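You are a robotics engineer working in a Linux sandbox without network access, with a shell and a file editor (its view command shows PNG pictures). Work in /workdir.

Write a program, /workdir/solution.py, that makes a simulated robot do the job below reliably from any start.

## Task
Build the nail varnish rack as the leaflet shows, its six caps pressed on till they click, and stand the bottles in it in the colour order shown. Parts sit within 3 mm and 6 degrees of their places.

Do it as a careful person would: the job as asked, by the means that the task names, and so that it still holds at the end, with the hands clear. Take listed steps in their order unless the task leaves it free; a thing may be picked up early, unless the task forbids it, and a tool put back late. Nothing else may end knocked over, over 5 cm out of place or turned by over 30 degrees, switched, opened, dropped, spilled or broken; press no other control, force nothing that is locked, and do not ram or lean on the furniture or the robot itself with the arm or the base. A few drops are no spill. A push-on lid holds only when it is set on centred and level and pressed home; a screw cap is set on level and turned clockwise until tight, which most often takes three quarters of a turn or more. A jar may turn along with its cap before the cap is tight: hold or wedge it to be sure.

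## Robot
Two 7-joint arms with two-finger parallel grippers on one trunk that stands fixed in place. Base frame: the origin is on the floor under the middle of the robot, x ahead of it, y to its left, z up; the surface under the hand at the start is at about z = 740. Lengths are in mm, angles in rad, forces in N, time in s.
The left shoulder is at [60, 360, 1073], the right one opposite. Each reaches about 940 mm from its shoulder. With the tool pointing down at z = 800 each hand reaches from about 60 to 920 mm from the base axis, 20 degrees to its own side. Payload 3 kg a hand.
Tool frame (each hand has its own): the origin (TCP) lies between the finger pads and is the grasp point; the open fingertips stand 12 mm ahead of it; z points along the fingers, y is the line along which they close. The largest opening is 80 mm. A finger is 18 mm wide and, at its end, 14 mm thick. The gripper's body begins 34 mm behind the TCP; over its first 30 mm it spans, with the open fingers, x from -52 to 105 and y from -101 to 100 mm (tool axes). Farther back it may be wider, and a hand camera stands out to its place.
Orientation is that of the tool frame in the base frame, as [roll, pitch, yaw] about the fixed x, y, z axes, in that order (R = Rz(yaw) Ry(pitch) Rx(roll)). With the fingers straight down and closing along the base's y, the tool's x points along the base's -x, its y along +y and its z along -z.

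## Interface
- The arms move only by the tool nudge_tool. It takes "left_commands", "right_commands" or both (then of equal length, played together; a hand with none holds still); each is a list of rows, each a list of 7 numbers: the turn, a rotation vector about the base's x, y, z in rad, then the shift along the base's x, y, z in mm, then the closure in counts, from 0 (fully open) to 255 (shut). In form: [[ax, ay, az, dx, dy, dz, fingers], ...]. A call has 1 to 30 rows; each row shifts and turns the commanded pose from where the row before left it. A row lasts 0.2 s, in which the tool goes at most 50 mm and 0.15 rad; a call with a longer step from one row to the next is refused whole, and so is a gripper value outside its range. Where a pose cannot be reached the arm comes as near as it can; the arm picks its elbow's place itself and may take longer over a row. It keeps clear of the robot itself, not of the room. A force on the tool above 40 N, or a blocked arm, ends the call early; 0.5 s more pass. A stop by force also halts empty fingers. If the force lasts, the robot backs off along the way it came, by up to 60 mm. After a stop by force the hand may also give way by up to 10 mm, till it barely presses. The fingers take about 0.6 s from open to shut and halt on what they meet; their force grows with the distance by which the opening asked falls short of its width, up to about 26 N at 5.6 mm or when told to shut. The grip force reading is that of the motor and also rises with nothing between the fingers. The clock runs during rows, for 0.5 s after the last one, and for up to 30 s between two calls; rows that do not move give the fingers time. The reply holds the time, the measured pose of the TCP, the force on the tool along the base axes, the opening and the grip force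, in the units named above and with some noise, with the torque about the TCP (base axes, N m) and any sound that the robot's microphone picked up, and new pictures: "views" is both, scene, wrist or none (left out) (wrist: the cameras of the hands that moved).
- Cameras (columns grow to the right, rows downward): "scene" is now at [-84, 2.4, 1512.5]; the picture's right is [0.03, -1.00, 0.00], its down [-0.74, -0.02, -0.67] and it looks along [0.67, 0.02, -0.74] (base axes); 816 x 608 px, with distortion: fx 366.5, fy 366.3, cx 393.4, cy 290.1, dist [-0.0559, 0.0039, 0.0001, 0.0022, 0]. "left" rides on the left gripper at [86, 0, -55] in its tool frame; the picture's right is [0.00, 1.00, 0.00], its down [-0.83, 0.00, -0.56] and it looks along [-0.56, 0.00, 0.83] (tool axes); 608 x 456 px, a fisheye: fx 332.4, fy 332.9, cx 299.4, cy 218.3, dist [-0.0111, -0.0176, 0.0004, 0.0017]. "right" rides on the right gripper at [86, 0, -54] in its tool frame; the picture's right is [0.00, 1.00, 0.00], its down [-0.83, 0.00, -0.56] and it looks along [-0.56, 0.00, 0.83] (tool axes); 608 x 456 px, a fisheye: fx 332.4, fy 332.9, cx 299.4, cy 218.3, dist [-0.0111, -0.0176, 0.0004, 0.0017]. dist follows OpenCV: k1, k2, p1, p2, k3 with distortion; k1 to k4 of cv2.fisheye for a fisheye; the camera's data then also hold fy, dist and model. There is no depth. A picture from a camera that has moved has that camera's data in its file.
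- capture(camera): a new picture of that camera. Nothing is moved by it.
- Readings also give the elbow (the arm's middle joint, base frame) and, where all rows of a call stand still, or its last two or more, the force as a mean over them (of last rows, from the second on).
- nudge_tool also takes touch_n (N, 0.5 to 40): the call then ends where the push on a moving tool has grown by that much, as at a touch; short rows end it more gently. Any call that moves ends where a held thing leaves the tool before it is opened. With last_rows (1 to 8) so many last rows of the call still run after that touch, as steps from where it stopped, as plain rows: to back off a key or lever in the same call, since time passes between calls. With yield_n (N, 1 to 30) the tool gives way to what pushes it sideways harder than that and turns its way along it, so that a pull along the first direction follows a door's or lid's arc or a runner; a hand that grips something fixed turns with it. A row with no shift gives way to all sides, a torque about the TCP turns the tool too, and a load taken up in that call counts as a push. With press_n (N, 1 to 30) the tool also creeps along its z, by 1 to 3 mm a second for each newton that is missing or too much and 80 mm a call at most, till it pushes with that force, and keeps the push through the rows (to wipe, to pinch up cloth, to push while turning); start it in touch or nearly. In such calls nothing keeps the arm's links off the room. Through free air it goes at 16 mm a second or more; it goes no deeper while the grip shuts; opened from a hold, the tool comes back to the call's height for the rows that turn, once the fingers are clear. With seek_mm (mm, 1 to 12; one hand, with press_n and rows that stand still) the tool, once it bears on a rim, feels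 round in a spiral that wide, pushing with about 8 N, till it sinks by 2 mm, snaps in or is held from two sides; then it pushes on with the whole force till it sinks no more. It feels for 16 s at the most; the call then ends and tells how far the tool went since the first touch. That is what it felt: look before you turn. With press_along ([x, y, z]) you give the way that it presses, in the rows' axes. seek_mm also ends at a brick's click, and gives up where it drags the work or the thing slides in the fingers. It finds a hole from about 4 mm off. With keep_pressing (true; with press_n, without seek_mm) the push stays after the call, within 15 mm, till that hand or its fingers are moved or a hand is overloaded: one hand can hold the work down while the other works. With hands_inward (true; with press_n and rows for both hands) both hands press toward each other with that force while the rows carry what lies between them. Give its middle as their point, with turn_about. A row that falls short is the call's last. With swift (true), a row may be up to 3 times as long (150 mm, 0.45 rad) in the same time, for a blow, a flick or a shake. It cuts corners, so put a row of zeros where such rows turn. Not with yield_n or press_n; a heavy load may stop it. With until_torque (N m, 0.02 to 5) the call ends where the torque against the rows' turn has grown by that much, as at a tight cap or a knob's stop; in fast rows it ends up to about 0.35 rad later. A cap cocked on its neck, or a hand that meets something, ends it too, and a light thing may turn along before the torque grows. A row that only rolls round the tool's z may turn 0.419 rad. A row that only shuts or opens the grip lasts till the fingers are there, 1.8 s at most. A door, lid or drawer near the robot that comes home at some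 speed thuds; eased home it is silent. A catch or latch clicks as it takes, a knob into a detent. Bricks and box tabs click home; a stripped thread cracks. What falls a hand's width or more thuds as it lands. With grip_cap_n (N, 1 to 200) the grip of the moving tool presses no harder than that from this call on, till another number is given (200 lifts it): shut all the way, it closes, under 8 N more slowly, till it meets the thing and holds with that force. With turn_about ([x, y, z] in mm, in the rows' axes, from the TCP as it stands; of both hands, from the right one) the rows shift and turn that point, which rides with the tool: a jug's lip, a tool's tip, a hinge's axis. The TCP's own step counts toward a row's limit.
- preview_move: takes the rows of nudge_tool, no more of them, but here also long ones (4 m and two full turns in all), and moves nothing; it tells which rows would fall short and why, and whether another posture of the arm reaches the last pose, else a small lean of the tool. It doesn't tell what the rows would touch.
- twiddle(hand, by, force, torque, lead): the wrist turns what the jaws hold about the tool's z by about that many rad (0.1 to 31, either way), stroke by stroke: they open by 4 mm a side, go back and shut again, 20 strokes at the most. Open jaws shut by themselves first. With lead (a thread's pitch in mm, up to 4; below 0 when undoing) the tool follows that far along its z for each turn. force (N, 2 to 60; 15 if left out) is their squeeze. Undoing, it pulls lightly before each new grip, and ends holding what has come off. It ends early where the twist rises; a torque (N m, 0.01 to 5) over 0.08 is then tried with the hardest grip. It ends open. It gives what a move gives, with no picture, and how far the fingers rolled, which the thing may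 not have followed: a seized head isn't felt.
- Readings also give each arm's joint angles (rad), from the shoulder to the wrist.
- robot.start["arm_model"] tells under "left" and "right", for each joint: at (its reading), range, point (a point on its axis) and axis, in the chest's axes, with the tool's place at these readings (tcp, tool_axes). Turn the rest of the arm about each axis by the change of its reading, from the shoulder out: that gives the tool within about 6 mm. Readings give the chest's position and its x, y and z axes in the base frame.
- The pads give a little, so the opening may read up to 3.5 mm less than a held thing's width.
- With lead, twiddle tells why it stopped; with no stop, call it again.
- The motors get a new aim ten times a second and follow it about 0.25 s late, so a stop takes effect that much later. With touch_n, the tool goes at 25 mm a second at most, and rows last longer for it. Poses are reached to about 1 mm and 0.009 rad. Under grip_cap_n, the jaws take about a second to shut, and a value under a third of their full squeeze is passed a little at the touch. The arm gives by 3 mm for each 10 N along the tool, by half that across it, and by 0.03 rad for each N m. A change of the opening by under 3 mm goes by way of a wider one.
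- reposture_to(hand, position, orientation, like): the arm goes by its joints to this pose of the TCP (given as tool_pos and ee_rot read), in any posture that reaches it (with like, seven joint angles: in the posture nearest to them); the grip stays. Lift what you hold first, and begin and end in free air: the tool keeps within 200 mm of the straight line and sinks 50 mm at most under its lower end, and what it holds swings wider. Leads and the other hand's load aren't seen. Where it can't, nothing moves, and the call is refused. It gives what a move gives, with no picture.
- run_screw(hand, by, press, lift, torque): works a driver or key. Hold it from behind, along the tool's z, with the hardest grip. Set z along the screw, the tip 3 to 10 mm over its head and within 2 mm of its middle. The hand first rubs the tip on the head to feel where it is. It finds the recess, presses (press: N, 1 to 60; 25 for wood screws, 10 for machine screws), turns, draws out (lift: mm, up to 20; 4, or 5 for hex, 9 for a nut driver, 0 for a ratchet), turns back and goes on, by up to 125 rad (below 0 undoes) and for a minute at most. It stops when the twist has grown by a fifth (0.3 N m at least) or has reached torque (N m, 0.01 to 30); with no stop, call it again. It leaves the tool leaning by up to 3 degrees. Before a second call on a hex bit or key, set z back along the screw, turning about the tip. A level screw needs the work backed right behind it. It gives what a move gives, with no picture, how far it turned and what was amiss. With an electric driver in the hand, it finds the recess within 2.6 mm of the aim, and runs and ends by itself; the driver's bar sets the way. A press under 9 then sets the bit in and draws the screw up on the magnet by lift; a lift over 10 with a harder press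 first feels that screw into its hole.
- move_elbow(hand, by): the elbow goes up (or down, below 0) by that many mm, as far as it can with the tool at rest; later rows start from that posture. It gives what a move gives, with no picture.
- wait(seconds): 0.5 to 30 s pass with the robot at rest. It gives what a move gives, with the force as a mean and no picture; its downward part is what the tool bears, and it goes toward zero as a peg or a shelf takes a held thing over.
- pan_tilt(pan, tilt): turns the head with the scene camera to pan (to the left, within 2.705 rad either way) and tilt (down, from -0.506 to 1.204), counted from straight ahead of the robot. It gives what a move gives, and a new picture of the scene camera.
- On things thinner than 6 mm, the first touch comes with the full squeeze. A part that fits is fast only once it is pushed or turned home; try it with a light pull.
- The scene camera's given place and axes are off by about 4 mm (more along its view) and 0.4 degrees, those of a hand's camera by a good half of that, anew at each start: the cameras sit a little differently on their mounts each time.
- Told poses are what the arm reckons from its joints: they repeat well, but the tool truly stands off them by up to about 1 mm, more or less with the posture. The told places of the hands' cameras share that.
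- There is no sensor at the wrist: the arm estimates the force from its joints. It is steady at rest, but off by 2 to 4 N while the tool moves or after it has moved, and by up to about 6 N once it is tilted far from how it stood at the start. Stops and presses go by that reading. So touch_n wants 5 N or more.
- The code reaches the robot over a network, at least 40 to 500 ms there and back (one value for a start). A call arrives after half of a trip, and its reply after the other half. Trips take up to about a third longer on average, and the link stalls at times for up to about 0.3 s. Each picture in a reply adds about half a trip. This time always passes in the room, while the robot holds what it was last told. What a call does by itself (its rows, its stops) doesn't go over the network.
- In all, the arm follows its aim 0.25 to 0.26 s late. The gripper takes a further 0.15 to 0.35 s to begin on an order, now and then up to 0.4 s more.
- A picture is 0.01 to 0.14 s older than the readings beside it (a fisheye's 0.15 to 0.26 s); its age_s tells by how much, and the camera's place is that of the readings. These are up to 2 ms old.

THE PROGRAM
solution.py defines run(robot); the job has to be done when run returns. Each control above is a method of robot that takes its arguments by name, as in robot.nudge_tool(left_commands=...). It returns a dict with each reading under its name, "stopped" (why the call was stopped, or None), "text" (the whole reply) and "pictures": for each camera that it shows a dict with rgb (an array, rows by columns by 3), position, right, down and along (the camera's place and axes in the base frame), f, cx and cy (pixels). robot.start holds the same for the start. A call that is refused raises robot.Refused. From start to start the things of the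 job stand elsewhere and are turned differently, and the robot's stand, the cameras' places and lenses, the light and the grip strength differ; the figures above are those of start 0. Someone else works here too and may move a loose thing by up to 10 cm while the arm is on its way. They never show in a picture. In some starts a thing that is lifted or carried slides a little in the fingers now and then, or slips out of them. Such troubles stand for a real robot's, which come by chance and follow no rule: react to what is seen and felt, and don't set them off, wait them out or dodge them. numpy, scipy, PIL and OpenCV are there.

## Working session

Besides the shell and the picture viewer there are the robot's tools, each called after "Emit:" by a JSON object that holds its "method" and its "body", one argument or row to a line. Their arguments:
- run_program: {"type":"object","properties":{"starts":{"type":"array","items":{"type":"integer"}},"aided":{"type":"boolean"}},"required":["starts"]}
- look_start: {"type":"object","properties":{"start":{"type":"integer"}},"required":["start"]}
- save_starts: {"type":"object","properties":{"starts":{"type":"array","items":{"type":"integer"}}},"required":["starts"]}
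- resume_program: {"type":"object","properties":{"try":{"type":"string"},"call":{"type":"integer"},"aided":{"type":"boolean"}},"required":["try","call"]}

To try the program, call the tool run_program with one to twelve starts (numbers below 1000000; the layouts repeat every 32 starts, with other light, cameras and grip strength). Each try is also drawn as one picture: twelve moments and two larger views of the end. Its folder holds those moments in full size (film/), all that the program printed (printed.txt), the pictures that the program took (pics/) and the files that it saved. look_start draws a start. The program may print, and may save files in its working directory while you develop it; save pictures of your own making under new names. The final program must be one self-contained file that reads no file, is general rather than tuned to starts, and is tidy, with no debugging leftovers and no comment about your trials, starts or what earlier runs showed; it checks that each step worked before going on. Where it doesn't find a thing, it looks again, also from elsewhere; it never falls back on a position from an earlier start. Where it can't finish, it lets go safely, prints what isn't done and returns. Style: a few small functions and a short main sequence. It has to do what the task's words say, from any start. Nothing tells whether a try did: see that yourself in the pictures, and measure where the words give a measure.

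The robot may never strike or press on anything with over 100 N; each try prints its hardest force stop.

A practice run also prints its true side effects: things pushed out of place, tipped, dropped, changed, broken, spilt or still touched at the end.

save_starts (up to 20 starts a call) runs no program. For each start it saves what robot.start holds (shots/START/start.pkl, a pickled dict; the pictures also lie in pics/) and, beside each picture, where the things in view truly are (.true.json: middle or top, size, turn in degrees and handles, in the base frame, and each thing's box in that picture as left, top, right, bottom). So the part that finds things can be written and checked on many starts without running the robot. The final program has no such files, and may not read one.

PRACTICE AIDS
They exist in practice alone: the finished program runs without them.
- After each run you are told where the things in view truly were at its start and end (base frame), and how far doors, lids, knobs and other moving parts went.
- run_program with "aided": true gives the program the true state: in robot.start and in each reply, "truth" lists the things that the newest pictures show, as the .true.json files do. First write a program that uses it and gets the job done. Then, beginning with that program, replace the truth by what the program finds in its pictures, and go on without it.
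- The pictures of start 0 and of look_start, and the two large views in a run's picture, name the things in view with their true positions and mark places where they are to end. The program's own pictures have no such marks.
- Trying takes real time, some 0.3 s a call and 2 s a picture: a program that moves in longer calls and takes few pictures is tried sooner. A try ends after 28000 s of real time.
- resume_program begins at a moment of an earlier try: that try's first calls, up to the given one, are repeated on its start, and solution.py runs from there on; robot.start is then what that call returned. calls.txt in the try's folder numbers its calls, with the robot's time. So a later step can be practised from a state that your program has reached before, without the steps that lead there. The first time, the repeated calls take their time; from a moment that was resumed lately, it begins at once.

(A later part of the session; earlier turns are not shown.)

Emit:
{"method": "run_program", "body": {
  "starts": [272,273,274,275,276,277,278,279,280,281,282,283]
}}

```text
start 272: the program ran to its end; ended at 1543 s after 722 calls; force stops 0; side effects: none; picture: runs/025_start272/film.png
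truly, at the start (base frame, mm): rack base middle [783.0, 60.0, 757.0], turned -91.0 degrees; stepped rack side middle [738.0, -78.0, 798.0], turned -90.0 degrees; stepped rack side middle [738.0, -124.0, 798.0], turned -90.0 degrees; rack shelf middle [543.0, 350.0, 751.0], turned -131.0 degrees; red varnish bottle middle [503.0, 98.0, 778.0], turned -66.0 degrees; orange varnish bottle middle [864.0, -269.0, 784.0], turned 81.0 degrees; yellow varnish bottle middle [755.0, -304.0, 784.0], turned -31.0 degrees; rack shelf middle [688.0, 335.0, 752.0], turned -90.0 degrees; green varnish bottle middle [439.0, -167.0, 778.0], turned 119.0 degrees; teal varnish bottle middle [703.0, -337.0, 778.0], turned 81.0 degrees; blue varnish bottle middle [513.0, 9.0, 778.0], turned -13.0 degrees; rack shelf middle [770.0, 335.0, 752.0], turned -90.0 degrees; purple varnish bottle middle [543.0, -363.0, 778.0], turned -103.0 degrees; pink varnish bottle middle [894.0, -139.0, 778.0], turned -32.0 degrees; white varnish bottle middle [918.0, 138.0, 778.0], turned -155.0 degrees; gold end cap middle [831.0, 540.0, 747.0], turned 44.0 degrees
truly, at the end (base frame, mm): rack base middle [738.0, 60.0, 757.0], turned -90.0 degrees; stepped rack side middle [739.0, 148.0, 808.0], turned -90.0 degrees; stepped rack side middle [738.0, -28.0, 808.0], turned -90.0 degrees; rack shelf middle [785.0, 60.0, 844.0], turned -90.0 degrees; red varnish bottle middle [693.0, 109.0, 824.0], turned -51.0 degrees; orange varnish bottle middle [693.0, 60.0, 824.0], turned 126.0 degrees; yellow varnish bottle middle [694.0, 12.0, 824.0], turned 14.0 degrees; rack shelf middle [693.0, 60.0, 788.0], turned -90.0 degrees; green varnish bottle middle [739.0, 108.0, 852.0], turned -77.0 degrees;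 teal varnish bottle middle [739.0, 59.0, 852.0], turned 126.0 degrees; blue varnish bottle middle [739.0, 12.0, 852.0], turned -13.0 degrees; rack shelf middle [739.0, 60.0, 816.0], turned -90.0 degrees; purple varnish bottle middle [785.0, 108.0, 880.0], turned 107.0 degrees; pink varnish bottle middle [785.0, 59.0, 880.0], turned -3.0 degrees; white varnish bottle middle [785.0, 11.0, 880.0], turned 9.0 degrees; gold end cap middle [785.0, 148.0, 858.0], turned 104.0 degrees
The rack is built and filled.

start 273: the program ran to its end; ended at 1412 s after 793 calls; force stops 0; side effects: none; picture: runs/025_start273/film.png
truly, at the start (base frame, mm): rack base middle [520.0, -55.0, 757.0], turned 9.0 degrees; stepped rack side middle [688.0, -228.0, 798.0], turned -90.0 degrees; stepped rack side middle [688.0, -274.0, 798.0], turned -90.0 degrees; rack shelf middle [503.0, 266.0, 752.0], turned -32.0 degrees; red varnish bottle middle [536.0, -292.0, 784.0], turned -115.0 degrees; orange varnish bottle middle [717.0, -181.0, 784.0], turned -45.0 degrees; yellow varnish bottle middle [900.0, -56.0, 778.0], turned 2.0 degrees; rack shelf middle [638.0, 185.0, 752.0], turned -90.0 degrees; green varnish bottle middle [939.0, -214.0, 778.0], turned -70.0 degrees; teal varnish bottle middle [810.0, -427.0, 784.0], turned -12.0 degrees; blue varnish bottle middle [586.0, -449.0, 784.0], turned -134.0 degrees; rack shelf middle [720.0, 185.0, 752.0], turned -90.0 degrees; purple varnish bottle middle [552.0, -223.0, 784.0], turned 38.0 degrees; pink varnish bottle middle [830.0, -488.0, 778.0], turned -119.0 degrees; white varnish bottle middle [540.0, -527.0, 778.0], turned 156.0 degrees; gold end cap middle [533.0, 127.0, 753.0], turned -94.0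 degrees
truly, at the end (base frame, mm): rack base middle [608.0, -42.0, 757.0], turned 9.0 degrees; stepped rack side middle [696.0, -29.0, 808.0], turned -171.0 degrees; stepped rack side middle [522.0, -55.0, 808.0], turned -171.0 degrees; rack shelf middle [609.0, -43.0, 816.0], turned 9.0 degrees; red varnish bottle middle [650.0, 10.0, 824.0], turned -93.0 degrees; orange varnish bottle middle [601.0, 3.0, 824.0], turned -97.0 degrees; yellow varnish bottle middle [556.0, -2.0, 824.0], turned -169.0 degrees; rack shelf middle [602.0, 4.0, 788.0], turned 9.0 degrees; green varnish bottle middle [656.0, -36.0, 852.0], turned -122.0 degrees; teal varnish bottle middle [608.0, -42.0, 852.0], turned 43.0 degrees; blue varnish bottle middle [561.0, -49.0, 852.0], turned -66.0 degrees; rack shelf middle [616.0, -88.0, 844.0], turned -172.0 degrees; purple varnish bottle middle [663.0, -80.0, 880.0], turned 32.0 degrees; pink varnish bottle middle [615.0, -87.0, 880.0], turned 174.0 degrees; white varnish bottle middle [568.0, -95.0, 880.0], turned -135.0 degrees; gold end cap middle [689.0, 16.0, 802.0], turned -144.0 degrees
Trouble: the fingers met something on the way to the shelf.
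Trouble: the red bottle slipped out of the fingers.
The rack is built and filled.

start 274: the program ran to its end; ended at 1237 s after 655 calls; force stops 0; side effects: none; picture: runs/025_start274/film.png
truly, at the start (base frame, mm): rack base middle [598.0, -63.0, 757.0], turned 159.0 degrees; stepped rack side middle [688.0, -228.0, 798.0], turned -90.0 degrees; stepped rack side middle [688.0, -274.0, 798.0], turned -90.0 degrees; rack shelf middle [556.0, 185.0, 752.0], turned -90.0 degrees; red varnish bottle middle [674.0, -538.0, 755.0], turned -178.0 degrees; orange varnish bottle middle [787.0, -173.0, 784.0], turned -135.0 degrees; yellow varnish bottle middle [935.0, -334.0, 778.0], turned -135.0 degrees; rack shelf middle [627.0, 207.0, 752.0], turned -90.0 degrees; green varnish bottle middle [766.0, -100.0, 784.0], turned 49.0 degrees; teal varnish bottle middle [447.0, -403.0, 755.0], turned 88.0 degrees; blue varnish bottle middle [870.0, -81.0, 778.0], turned 172.0 degrees; rack shelf middle [720.0, 185.0, 752.0], turned -90.0 degrees; purple varnish bottle middle [455.0, -340.0, 755.0], turned 89.0 degrees; pink varnish bottle middle [454.0, -281.0, 755.0], turned -87.0 degrees; white varnish bottle middle [607.0, -535.0, 778.0], turned 122.0 degrees; gold end cap middle [732.0, 327.0, 747.0], turned 175.0 degrees
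truly, at the end (base frame, mm): rack base middle [598.0, -63.0, 757.0], turned 159.0 degrees; stepped rack side middle [681.0, -95.0, 808.0], turned -21.0 degrees; stepped rack side middle [516.0, -32.0, 808.0], turned -21.0 degrees; rack shelf middle [598.0, -64.0, 816.0], turned -21.0 degrees; red varnish bottle middle [537.0, -90.0, 824.0], turned 81.0 degrees; orange varnish bottle middle [582.0, -106.0, 824.0], turned -127.0 degrees; yellow varnish bottle middle [626.0, -124.0, 824.0], turned 69.0 degrees; rack shelf middle [615.0, -21.0, 844.0], turned -21.0 degrees; green varnish bottle middle [553.0, -47.0, 852.0], turned -62.0 degrees; teal varnish bottle middle [598.0, -65.0, 852.0], turned 99.0 degrees; blue varnish bottle middle [644.0, -81.0, 852.0], turned 1.0 degrees; rack shelf middle [581.0, -107.0, 788.0], turned -21.0 degrees; purple varnish bottle middle [570.0, -4.0, 880.0], turned -135.0 degrees; pink varnish bottle middle [616.0, -22.0, 880.0], turned -151.0 degrees; white varnish bottle middle [660.0, -38.0, 880.0], turned 161.0 degrees; gold end cap middle [533.0, 11.0, 858.0], turned -132.0 degrees
The rack is built and filled.

start 275: the program ran to its end; ended at 1591 s after 798 calls; force stops 0; side effects: none; picture: runs/025_start275/film.png
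truly, at the start (base frame, mm): rack base middle [756.0, -51.0, 757.0], turned -9.0 degrees; stepped rack side middle [738.0, -178.0, 798.0], turned -90.0 degrees; stepped rack side middle [738.0, -224.0, 798.0], turned -90.0 degrees; rack shelf middle [548.0, 301.0, 752.0], turned -10.0 degrees; red varnish bottle middle [829.0, -281.0, 784.0], turned 62.0 degrees; orange varnish bottle middle [848.0, -214.0, 784.0], turned 130.0 degrees; yellow varnish bottle middle [943.0, -294.0, 778.0], turned -13.0 degrees; rack shelf middle [448.0, 55.0, 746.0], turned 105.0 degrees; green varnish bottle middle [628.0, -232.0, 784.0], turned 30.0 degrees; teal varnish bottle middle [512.0, -186.0, 755.0], turned 75.0 degrees; blue varnish bottle middle [693.0, -519.0, 778.0], turned 129.0 degrees; rack shelf middle [770.0, 235.0, 752.0], turned -90.0 degrees; purple varnish bottle middle [615.0, -451.0, 778.0], turned 105.0 degrees; pink varnish bottle middle [591.0, -129.0, 784.0], turned -142.0 degrees; white varnish bottle middle [497.0, -215.0, 778.0], turned -162.0 degrees; gold end cap middle [854.0, 82.0, 753.0], turned -111.0 degrees
truly, at the end (base frame, mm): rack base middle [685.0, -39.0, 757.0], turned -9.0 degrees; stepped rack side middle [773.0, -53.0, 808.0], turned -9.0 degrees; stepped rack side middle [599.0, -26.0, 808.0], turned -9.0 degrees; rack shelf middle [678.0, -85.0, 788.0], turned -9.0 degrees; red varnish bottle middle [630.0, -77.0, 824.0], turned 83.0 degrees; orange varnish bottle middle [678.0, -84.0, 824.0], turned -30.0 degrees; yellow varnish bottle middle [725.0, -92.0, 824.0], turned 113.0 degrees; rack shelf middle [685.0, -40.0, 816.0], turned 171.0 degrees; green varnish bottle middle [637.0, -32.0, 852.0], turned 50.0 degrees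; teal varnish bottle middle [686.0, -40.0, 852.0], turned 9.0 degrees; blue varnish bottle middle [733.0, -47.0, 852.0], turned -180.0 degrees; rack shelf middle [693.0, 5.0, 844.0], turned -9.0 degrees; purple varnish bottle middle [646.0, 13.0, 880.0], turned 157.0 degrees; pink varnish bottle middle [693.0, 7.0, 880.0], turned -137.0 degrees; white varnish bottle middle [740.0, -2.0, 880.0], turned -141.0 degrees; gold end cap middle [591.0, -71.0, 802.0], turned 134.0 degrees
Trouble: the gold cap can't be set down as it is held.
The rack is built and filled.

start 276: the program ran to its end; ended at 1427 s after 732 calls; force stops 0; side effects: none; picture: runs/025_start276/film.png
truly, at the start (base frame, mm): rack base middle [688.0, -75.0, 757.0], turned -90.0 degrees; stepped rack side middle [688.0, -228.0, 798.0], turned -90.0 degrees; stepped rack side middle [688.0, -274.0, 798.0], turned -90.0 degrees; rack shelf middle [475.0, 32.0, 751.0], turned -45.0 degrees; red varnish bottle middle [472.0, -266.0, 778.0], turned -168.0 degrees; orange varnish bottle middle [921.0, -345.0, 778.0], turned -107.0 degrees; yellow varnish bottle middle [569.0, -273.0, 784.0], turned 156.0 degrees; rack shelf middle [638.0, 185.0, 752.0], turned -90.0 degrees; green varnish bottle middle [872.0, -375.0, 755.0], turned -88.0 degrees; teal varnish bottle middle [704.0, -450.0, 784.0], turned -168.0 degrees; blue varnish bottle middle [791.0, -314.0, 784.0], turned 17.0 degrees; rack shelf middle [720.0, 185.0, 752.0], turned -90.0 degrees; purple varnish bottle middle [491.0, -165.0, 778.0], turned -131.0 degrees; pink varnish bottle middle [771.0, -392.0, 784.0], turned -47.0 degrees; white varnish bottle middle [945.0, -164.0, 778.0], turned -78.0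 degrees; gold end cap middle [755.0, 320.0, 747.0], turned -14.0 degrees
truly, at the end (base frame, mm): rack base middle [689.0, -75.0, 757.0], turned -90.0 degrees; stepped rack side middle [689.0, 13.0, 808.0], turned -90.0 degrees; stepped rack side middle [689.0, -163.0, 808.0], turned -90.0 degrees; rack shelf middle [643.0, -74.0, 788.0], turned -90.0 degrees; red varnish bottle middle [643.0, -26.0, 824.0], turned -156.0 degrees; orange varnish bottle middle [643.0, -75.0, 824.0], turned 133.0 degrees; yellow varnish bottle middle [643.0, -123.0, 824.0], turned -174.0 degrees; rack shelf middle [689.0, -75.0, 816.0], turned -90.0 degrees; green varnish bottle middle [688.0, -27.0, 852.0], turned -141.0 degrees; teal varnish bottle middle [690.0, -75.0, 852.0], turned -108.0 degrees; blue varnish bottle middle [689.0, -123.0, 852.0], turned 63.0 degrees; rack shelf middle [735.0, -75.0, 844.0], turned -90.0 degrees; purple varnish bottle middle [735.0, -27.0, 880.0], turned -131.0 degrees; pink varnish bottle middle [735.0, -75.0, 880.0], turned -2.0 degrees; white varnish bottle middle [735.0, -124.0, 880.0], turned 146.0 degrees; gold end cap middle [735.0, -163.0, 858.0], turned -106.0 degrees
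Trouble: the gold cap slipped out of the fingers.
The rack is built and filled.

start 277: the program ran to its end; ended at 1594 s after 735 calls; force stops 0; side effects: none; picture: runs/025_start277/film.png
truly, at the start (base frame, mm): rack base middle [730.0, 57.0, 757.0], turned 95.0 degrees; stepped rack side middle [738.0, -78.0, 798.0], turned -90.0 degrees; stepped rack side middle [738.0, -124.0, 798.0], turned -90.0 degrees; rack shelf middle [549.0, 330.0, 752.0], turned -160.0 degrees; red varnish bottle middle [706.0, -340.0, 778.0], turned 168.0 degrees; orange varnish bottle middle [497.0, -200.0, 778.0], turned -125.0 degrees; yellow varnish bottle middle [853.0, 9.0, 784.0], turned -100.0 degrees; rack shelf middle [688.0, 335.0, 752.0], turned -90.0 degrees; green varnish bottle middle [569.0, 12.0, 784.0], turned 11.0 degrees; teal varnish bottle middle [601.0, -39.0, 784.0], turned -168.0 degrees; blue varnish bottle middle [858.0, -294.0, 784.0], turned -66.0 degrees; rack shelf middle [770.0, 335.0, 752.0], turned -90.0 degrees; purple varnish bottle middle [840.0, -392.0, 778.0], turned -104.0 degrees; pink varnish bottle middle [443.0, 10.0, 778.0], turned -24.0 degrees; white varnish bottle middle [938.0, -167.0, 755.0], turned 92.0 degrees; gold end cap middle [739.0, 478.0, 747.0], turned -100.0 degrees
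truly, at the end (base frame, mm): rack base middle [731.0, 57.0, 757.0], turned 95.0 degrees; stepped rack side middle [724.0, 144.0, 808.0], turned -85.0 degrees; stepped rack side middle [740.0, -31.0, 808.0], turned -85.0 degrees; rack shelf middle [687.0, 52.0, 788.0], turned 95.0 degrees; red varnish bottle middle [683.0, 100.0, 824.0], turned -157.0 degrees; orange varnish bottle middle [686.0, 52.0, 824.0], turned -90.0 degrees; yellow varnish bottle middle [692.0, 5.0, 824.0], turned -65.0 degrees; rack shelf middle [732.0, 56.0, 816.0], turned -85.0 degrees; green varnish bottle middle [727.0, 105.0, 852.0], turned 16.0 degrees; teal varnish bottle middle [732.0, 57.0, 852.0], turned 151.0 degrees; blue varnish bottle middle [736.0, 9.0, 852.0], turned -31.0 degrees; rack shelf middle [778.0, 60.0, 844.0], turned -85.0 degrees; purple varnish bottle middle [773.0, 109.0, 880.0], turned -9.0 degrees; pink varnish bottle middle [777.0, 60.0, 880.0], turned -19.0 degrees; white varnish bottle middle [782.0, 12.0, 880.0], turned 109.0 degrees; gold end cap middle [740.0, -31.0, 830.0], turned 24.0 degrees
Trouble: the gold cap can't be set down as it is held.
The rack is built and filled.

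start 278: the program ran to its end; ended at 1411 s after 742 calls; force stops 0; side effects: none; picture: runs/025_start278/film.png
truly, at the start (base frame, mm): rack base middle [688.0, 75.0, 757.0], turned -90.0 degrees; stepped rack side middle [688.0, -78.0, 798.0], turned -90.0 degrees; stepped rack side middle [688.0, -124.0, 798.0], turned -90.0 degrees; rack shelf middle [496.0, 209.0, 751.0], turned 127.0 degrees; red varnish bottle middle [748.0, -238.0, 784.0], turned -11.0 degrees; orange varnish bottle middle [546.0, -263.0, 784.0], turned 89.0 degrees; yellow varnish bottle middle [408.0, -212.0, 778.0], turned 125.0 degrees; rack shelf middle [570.0, 421.0, 752.0], turned -68.0 degrees; green varnish bottle middle [807.0, 12.0, 784.0], turned 24.0 degrees; teal varnish bottle middle [774.0, -369.0, 778.0], turned 68.0 degrees; blue varnish bottle middle [802.0, 98.0, 784.0], turned 134.0 degrees; rack shelf middle [720.0, 335.0, 752.0], turned -90.0 degrees; purple varnish bottle middle [636.0, -422.0, 778.0], turned 149.0 degrees; pink varnish bottle middle [695.0, -317.0, 784.0], turned 7.0 degrees; white varnish bottle middle [899.0, -32.0, 778.0], turned -66.0 degrees; gold end cap middle [777.0, 540.0, 747.0], turned -179.0 degrees
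truly, at the end (base frame, mm): rack base middle [689.0, 75.0, 757.0], turned -90.0 degrees; stepped rack side middle [689.0, 163.0, 808.0], turned -90.0 degrees; stepped rack side middle [689.0, -13.0, 808.0], turned -90.0 degrees; rack shelf middle [644.0, 75.0, 788.0], turned 90.0 degrees; red varnish bottle middle [643.0, 123.0, 824.0], turned -56.0 degrees; orange varnish bottle middle [643.0, 75.0, 824.0], turned 120.0 degrees; yellow varnish bottle middle [644.0, 27.0, 824.0], turned 155.0 degrees; rack shelf middle [689.0, 74.0, 816.0], turned -90.0 degrees; green varnish bottle middle [690.0, 123.0, 852.0], turned 9.0 degrees; teal varnish bottle middle [689.0, 74.0, 852.0], turned 112.0 degrees; blue varnish bottle middle [688.0, 27.0, 852.0], turned -121.0 degrees; rack shelf middle [735.0, 75.0, 844.0], turned -90.0 degrees; purple varnish bottle middle [735.0, 124.0, 880.0], turned -16.0 degrees; pink varnish bottle middle [736.0, 74.0, 880.0], turned 22.0 degrees; white varnish bottle middle [735.0, 27.0, 880.0], turned 8.0 degrees; gold end cap middle [643.0, 163.0, 802.0], turned 166.0 degrees
Trouble: the gold cap can't be set down as it is held.
The rack is built and filled.

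start 279: the program ran to its end; ended at 1711 s after 836 calls; force stops 0; side effects: none; picture: runs/025_start279/film.png
truly, at the start (base frame, mm): rack base middle [688.0, -75.0, 757.0], turned -90.0 degrees; stepped rack side middle [688.0, -228.0, 798.0], turned -90.0 degrees; stepped rack side middle [688.0, -274.0, 798.0], turned -90.0 degrees; rack shelf middle [464.0, 176.0, 750.0], turned 9.0 degrees; red varnish bottle middle [888.0, -178.0, 755.0], turned -88.0 degrees; orange varnish bottle middle [635.0, -463.0, 784.0], turned -132.0 degrees; yellow varnish bottle middle [665.0, -532.0, 778.0], turned 126.0 degrees; rack shelf middle [619.0, 186.0, 752.0], turned 95.0 degrees; green varnish bottle middle [445.0, -114.0, 755.0], turned -97.0 degrees; teal varnish bottle middle [798.0, -352.0, 784.0], turned 52.0 degrees; blue varnish bottle middle [466.0, -285.0, 778.0], turned 155.0 degrees; rack shelf middle [720.0, 185.0, 752.0], turned -90.0 degrees; purple varnish bottle middle [403.0, -81.0, 778.0], turned -102.0 degrees; pink varnish bottle middle [893.0, -242.0, 755.0], turned -91.0 degrees; white varnish bottle middle [547.0, -248.0, 784.0], turned -105.0 degrees; gold end cap middle [780.0, 258.0, 753.0], turned 49.0 degrees
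truly, at the end (base frame, mm): rack base middle [689.0, -75.0, 757.0], turned -90.0 degrees; stepped rack side middle [690.0, -163.0, 808.0], turned -90.0 degrees; stepped rack side middle [690.0, 13.0, 808.0], turned -90.0 degrees; rack shelf middle [645.0, -75.0, 788.0], turned -90.0 degrees; red varnish bottle middle [645.0, -27.0, 824.0], turned -129.0 degrees; orange varnish bottle middle [644.0, -74.0, 824.0], turned -72.0 degrees; yellow varnish bottle middle [644.0, -122.0, 824.0], turned -175.0 degrees; rack shelf middle [691.0, -74.0, 816.0], turned 90.0 degrees; green varnish bottle middle [690.0, -28.0, 852.0], turned 140.0 degrees; teal varnish bottle middle [692.0, -75.0, 852.0], turned 96.0 degrees; blue varnish bottle middle [690.0, -123.0, 852.0], turned -176.0 degrees; rack shelf middle [736.0, -75.0, 844.0], turned -90.0 degrees; purple varnish bottle middle [736.0, -28.0, 880.0], turned -118.0 degrees; pink varnish bottle middle [737.0, -76.0, 880.0], turned 39.0 degrees; white varnish bottle middle [736.0, -123.0, 880.0], turned -75.0 degrees; gold end cap middle [736.0, 13.0, 858.0], turned 33.0 degrees
Trouble: the gold cap isn't where it was.
The rack is built and filled.

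start 280: the program ran to its end; ended at 1408 s after 671 calls; force stops 0; side effects: none; picture: runs/025_start280/film.png
truly, at the start (base frame, mm): rack base middle [828.0, 36.0, 757.0], turned -3.0 degrees; stepped rack side middle [688.0, -78.0, 798.0], turned -90.0 degrees; stepped rack side middle [688.0, -124.0, 798.0], turned -90.0 degrees; rack shelf middle [521.0, 219.0, 752.0], turned 98.0 degrees; red varnish bottle middle [705.0, -188.0, 784.0], turned 89.0 degrees; orange varnish bottle middle [666.0, -250.0, 784.0], turned 155.0 degrees; yellow varnish bottle middle [811.0, -271.0, 784.0], turned 50.0 degrees; rack shelf middle [638.0, 335.0, 752.0], turned -90.0 degrees; green varnish bottle middle [529.0, -219.0, 784.0], turned 170.0 degrees; teal varnish bottle middle [482.0, 38.0, 778.0], turned 100.0 degrees; blue varnish bottle middle [512.0, -336.0, 778.0], turned 13.0 degrees; rack shelf middle [714.0, 362.0, 752.0], turned -95.0 degrees; purple varnish bottle middle [568.0, 38.0, 784.0], turned -6.0 degrees; pink varnish bottle middle [623.0, -394.0, 778.0], turned -30.0 degrees; white varnish bottle middle [879.0, -122.0, 778.0], turned -117.0 degrees; gold end cap middle [590.0, 232.0, 753.0], turned 81.0 degrees
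truly, at the end (base frame, mm): rack base middle [697.0, 42.0, 757.0], turned -3.0 degrees; stepped rack side middle [609.0, 46.0, 808.0], turned -3.0 degrees; stepped rack side middle [785.0, 38.0, 808.0], turned -3.0 degrees; rack shelf middle [695.0, -3.0, 788.0], turned 177.0 degrees; red varnish bottle middle [646.0, -1.0, 824.0], turned 102.0 degrees; orange varnish bottle middle [695.0, -3.0, 824.0], turned 167.0 degrees; yellow varnish bottle middle [743.0, -6.0, 824.0], turned 77.0 degrees; rack shelf middle [699.0, 88.0, 844.0], turned -3.0 degrees; green varnish bottle middle [649.0, 44.0, 852.0], turned -163.0 degrees; teal varnish bottle middle [698.0, 42.0, 852.0], turned 98.0 degrees; blue varnish bottle middle [745.0, 40.0, 852.0], turned 55.0 degrees; rack shelf middle [697.0, 43.0, 816.0], turned 177.0 degrees; purple varnish bottle middle [651.0, 91.0, 880.0], turned -23.0 degrees; pink varnish bottle middle [699.0, 87.0, 880.0], turned 12.0 degrees; white varnish bottle middle [748.0, 87.0, 880.0], turned -90.0 degrees; gold end cap middle [611.0, 92.0, 858.0], turned 48.0 degrees
Trouble: the gold cap isn't where it was.
The rack is built and filled.

start 281: the program ran to its end; ended at 1726 s after 953 calls; force stops 0; side effects: none; picture: runs/025_start281/film.png
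truly, at the start (base frame, mm): rack base middle [853.0, -11.0, 756.0], turned -3.0 degrees; stepped rack side middle [688.0, -128.0, 798.0], turned -90.0 degrees; stepped rack side middle [688.0, -174.0, 798.0], turned -90.0 degrees; rack shelf middle [491.0, 272.0, 751.0], turned 171.0 degrees; red varnish bottle middle [750.0, -335.0, 784.0], turned 47.0 degrees; orange varnish bottle middle [515.0, -456.0, 778.0], turned -91.0 degrees; yellow varnish bottle middle [880.0, -306.0, 755.0], turned -88.0 degrees; rack shelf middle [638.0, 285.0, 752.0], turned -90.0 degrees; green varnish bottle middle [584.0, -114.0, 784.0], turned 53.0 degrees; teal varnish bottle middle [459.0, -350.0, 755.0], turned 93.0 degrees; blue varnish bottle middle [519.0, -248.0, 784.0], turned 24.0 degrees; rack shelf middle [650.0, 67.0, 752.0], turned 64.0 degrees; purple varnish bottle middle [457.0, -37.0, 755.0], turned 84.0 degrees; pink varnish bottle middle [571.0, -234.0, 784.0], turned -66.0 degrees; white varnish bottle middle [653.0, -285.0, 784.0], turned -78.0 degrees; gold end cap middle [808.0, 427.0, 747.0], turned 169.0 degrees
truly, at the end (base frame, mm): rack base middle [685.0, -6.0, 757.0], turned -2.0 degrees; stepped rack side middle [774.0, -9.0, 808.0], turned -2.0 degrees; stepped rack side middle [597.0, -3.0, 808.0], turned -2.0 degrees; rack shelf middle [684.0, -52.0, 788.0], turned 178.0 degrees; red varnish bottle middle [635.0, -50.0, 824.0], turned 75.0 degrees; orange varnish bottle middle [683.0, -52.0, 824.0], turned -48.0 degrees; yellow varnish bottle middle [731.0, -53.0, 824.0], turned 0.0 degrees; rack shelf middle [685.0, -6.0, 816.0], turned -2.0 degrees; green varnish bottle middle [636.0, -4.0, 852.0], turned 70.0 degrees; teal varnish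 bottle middle [685.0, -5.0, 852.0], turned 158.0 degrees; blue varnish bottle middle [733.0, -8.0, 852.0], turned 52.0 degrees; rack shelf middle [687.0, 40.0, 844.0], turned -2.0 degrees; purple varnish bottle middle [640.0, 42.0, 880.0], turned -149.0 degrees; pink varnish bottle middle [687.0, 40.0, 880.0], turned -42.0 degrees; white varnish bottle middle [735.0, 38.0, 880.0], turned 55.0 degrees; gold end cap middle [775.0, 37.0, 858.0], turned 176.0 degrees
Trouble: the rack's base isn't in sight.
Trouble: the rack's base isn't in sight.
Trouble: the gold cap slipped out of the fingers.
Trouble: the rack isn't where it was.
The rack is built and filled.

start 282: the program ran to its end; ended at 1286 s after 663 calls; force stops 0; side effects: none; picture: runs/025_start282/film.png
truly, at the start (base frame, mm): rack base middle [653.0, -161.0, 757.0], turned -87.0 degrees; stepped rack side middle [688.0, -328.0, 798.0], turned -90.0 degrees; stepped rack side middle [688.0, -374.0, 798.0], turned -90.0 degrees; rack shelf middle [556.0, 85.0, 752.0], turned -90.0 degrees; red varnish bottle middle [895.0, -419.0, 778.0], turned 171.0 degrees; orange varnish bottle middle [800.0, -512.0, 784.0], turned -27.0 degrees; yellow varnish bottle middle [455.0, -199.0, 755.0], turned -93.0 degrees; rack shelf middle [414.0, 30.0, 746.0], turned 136.0 degrees; green varnish bottle middle [931.0, -199.0, 778.0], turned 46.0 degrees; teal varnish bottle middle [640.0, -624.0, 778.0], turned 91.0 degrees; blue varnish bottle middle [785.0, -160.0, 784.0], turned -98.0 degrees; rack shelf middle [720.0, 85.0, 752.0], turned -90.0 degrees; purple varnish bottle middle [454.0, -473.0, 755.0], turned -87.0 degrees; pink varnish bottle middle [873.0, -393.0, 755.0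], turned 92.0 degrees; white varnish bottle middle [558.0, -343.0, 784.0], turned 103.0 degrees; gold end cap middle [627.0, -21.0, 753.0], turned -81.0 degrees
truly, at the end (base frame, mm): rack base middle [654.0, -161.0, 757.0], turned -87.0 degrees; stepped rack side middle [659.0, -248.0, 808.0], turned -87.0 degrees; stepped rack side middle [649.0, -73.0, 808.0], turned -87.0 degrees; rack shelf middle [655.0, -161.0, 816.0], turned -87.0 degrees; red varnish bottle middle [607.0, -115.0, 824.0], turned 54.0 degrees; orange varnish bottle middle [609.0, -163.0, 824.0], turned 35.0 degrees; yellow varnish bottle middle [611.0, -211.0, 824.0], turned -84.0 degrees; rack shelf middle [609.0, -163.0, 788.0], turned 93.0 degrees; green varnish bottle middle [652.0, -112.0, 852.0], turned -101.0 degrees; teal varnish bottle middle [655.0, -160.0, 852.0], turned 169.0 degrees; blue varnish bottle middle [658.0, -208.0, 852.0], turned -35.0 degrees; rack shelf middle [701.0, -158.0, 844.0], turned -87.0 degrees; purple varnish bottle middle [698.0, -111.0, 880.0], turned 21.0 degrees; pink varnish bottle middle [700.0, -158.0, 880.0], turned -173.0 degrees; white varnish bottle middle [703.0, -206.0, 880.0], turned 151.0 degrees; gold end cap middle [695.0, -71.0, 858.0], turned -91.0 degrees
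The rack is built and filled.

start 283: the program ran to its end; ended at 1358 s after 661 calls; force stops 0; side effects: none; picture: runs/025_start283/film.png
truly, at the start (base frame, mm): rack base middle [688.0, 25.0, 757.0], turned -90.0 degrees; stepped rack side middle [688.0, -128.0, 798.0], turned -90.0 degrees; stepped rack side middle [688.0, -174.0, 798.0], turned -90.0 degrees; rack shelf middle [454.0, 60.0, 746.0], turned 66.0 degrees; red varnish bottle middle [806.0, -78.0, 784.0], turned -132.0 degrees; orange varnish bottle middle [819.0, -461.0, 778.0], turned -40.0 degrees; yellow varnish bottle middle [690.0, -438.0, 755.0], turned 4.0 degrees; rack shelf middle [566.0, 312.0, 752.0], turned 110.0 degrees; green varnish bottle middle [879.0, 46.0, 755.0], turned 90.0 degrees; teal varnish bottle middle [792.0, -334.0, 784.0], turned -2.0 degrees; blue varnish bottle middle [408.0, -304.0, 778.0], turned -33.0 degrees; rack shelf middle [720.0, 285.0, 752.0], turned -90.0 degrees; purple varnish bottle middle [473.0, -289.0, 778.0], turned -46.0 degrees; pink varnish bottle middle [859.0, -276.0, 778.0], turned -172.0 degrees; white varnish bottle middle [881.0, -169.0, 755.0], turned -91.0 degrees; gold end cap middle [671.0, 289.0, 753.0], turned 109.0 degrees
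truly, at the end (base frame, mm): rack base middle [689.0, 25.0, 757.0], turned -90.0 degrees; stepped rack side middle [689.0, 113.0, 808.0], turned -90.0 degrees; stepped rack side middle [689.0, -63.0, 808.0], turned -90.0 degrees; rack shelf middle [643.0, 25.0, 788.0], turned 90.0 degrees; red varnish bottle middle [643.0, 73.0, 824.0], turned 48.0 degrees; orange varnish bottle middle [643.0, 25.0, 824.0], turned 20.0 degrees; yellow varnish bottle middle [643.0, -24.0, 824.0], turned 147.0 degrees; rack shelf middle [735.0, 25.0, 844.0], turned 90.0 degrees; green varnish bottle middle [690.0, 73.0, 852.0], turned -94.0 degrees; teal varnish bottle middle [689.0, 25.0, 852.0], turned 43.0 degrees; blue varnish bottle middle [689.0, -22.0, 852.0], turned -93.0 degrees; rack shelf middle [689.0, 25.0, 816.0], turned -90.0 degrees; purple varnish bottle middle [736.0, 74.0, 880.0], turned 119.0 degrees; pink varnish bottle middle [736.0, 25.0, 880.0], turned -127.0 degrees; white varnish bottle middle [734.0, -24.0, 880.0], turned -12.0 degrees; gold end cap middle [689.0, -63.0, 830.0], turned 122.0 degrees
The rack is built and filled.
```

```bash
cd /workdir; ls runs/025_start273 runs/025_start273/film; ls runs/025_start273/pics | tail -3; grep -rl "truly, at the end" runs/025_start273 | head; cat runs/025_start281/printed.txt
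```

```text
runs/025_start273:
calls.txt
film
film.png
pics
printed.txt
solution.py

runs/025_start273/film:
00_0s.png
01_35s.png
02_98s.png
03_127s.png
04_205s.png
05_306s.png
06_468s.png
07_641s.png
08_882s.png
09_1044s.png
10_1219s.png
11_1412s.png
841_right.png
844_right.json
844_right.png
Trouble: the rack's base isn't in sight.
Trouble: the rack's base isn't in sight.
Trouble: the gold cap slipped out of the fingers.
Trouble: the rack isn't where it was.
The rack is built and filled.
```

```bash
cd /workdir && cmp solution.py old/solution_v7_clean.py && echo same && ls runs | tail -15 && ls runs/025_start281* && ls runs/025_start281*/pics | tail -12 && cat runs/025_start281*/printed.txt | head -60
```

```text
same
024_start254
024_start255
024_start256
025_start272
025_start273
025_start274
025_start275
025_start276
025_start277
025_start278
025_start279
025_start280
025_start281
025_start282
025_start283
calls.txt
film
film.png
pics
printed.txt
solution.py
976_right.json
976_right.png
985_left.json
985_left.png
988_left.json
988_left.png
991_left.json
991_left.png
994_left.json
994_left.png
999_right.json
999_right.png
Trouble: the rack's base isn't in sight.
Trouble: the rack's base isn't in sight.
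Trouble: the gold cap slipped out of the fingers.
Trouble: the rack isn't where it was.
The rack is built and filled.
```

```bash
cd /workdir; wc -l src/*
```

```text
  225 src/s1_shapes.py
  225 src/s2_vision.py
  310 src/s3_find.py
  277 src/s4_plan.py
  161 src/s5_table.py
  479 src/s6_act.py
 1677 total
```

```bash
cd /workdir && ls runs/025_start272/film; ls runs/025_start272/pics | sed 's/_.*//' | sort -n | uniq | tail -5; tail -20 runs/025_start272/calls.txt | cut -c1-200
```

```text
00_0s.png
01_31s.png
02_107s.png
03_155s.png
04_244s.png
05_350s.png
06_541s.png
07_748s.png
08_928s.png
09_1087s.png
10_1340s.png
11_1543s.png
761
768
771
774
777
703 1481.7 s reposture_to
704 1482.1 s capture
705 1484.5 s reposture_to
706 1486.5 s reposture_to
707 1488.3 s reposture_to
708 1491.2 s reposture_to
709 1493.0 s nudge_tool
710 1493.3 s capture
711 1495.3 s reposture_to
712 1497.2 s reposture_to
713 1497.5 s capture
714 1499.7 s reposture_to
715 1501.7 s reposture_to
716 1502.2 s capture
717 1504.8 s reposture_to
718 1506.2 s reposture_to
719 1506.6 s capture
720 1539.4 s reposture_to
721 1541.5 s reposture_to
722 1543.3 s reposture_to
```

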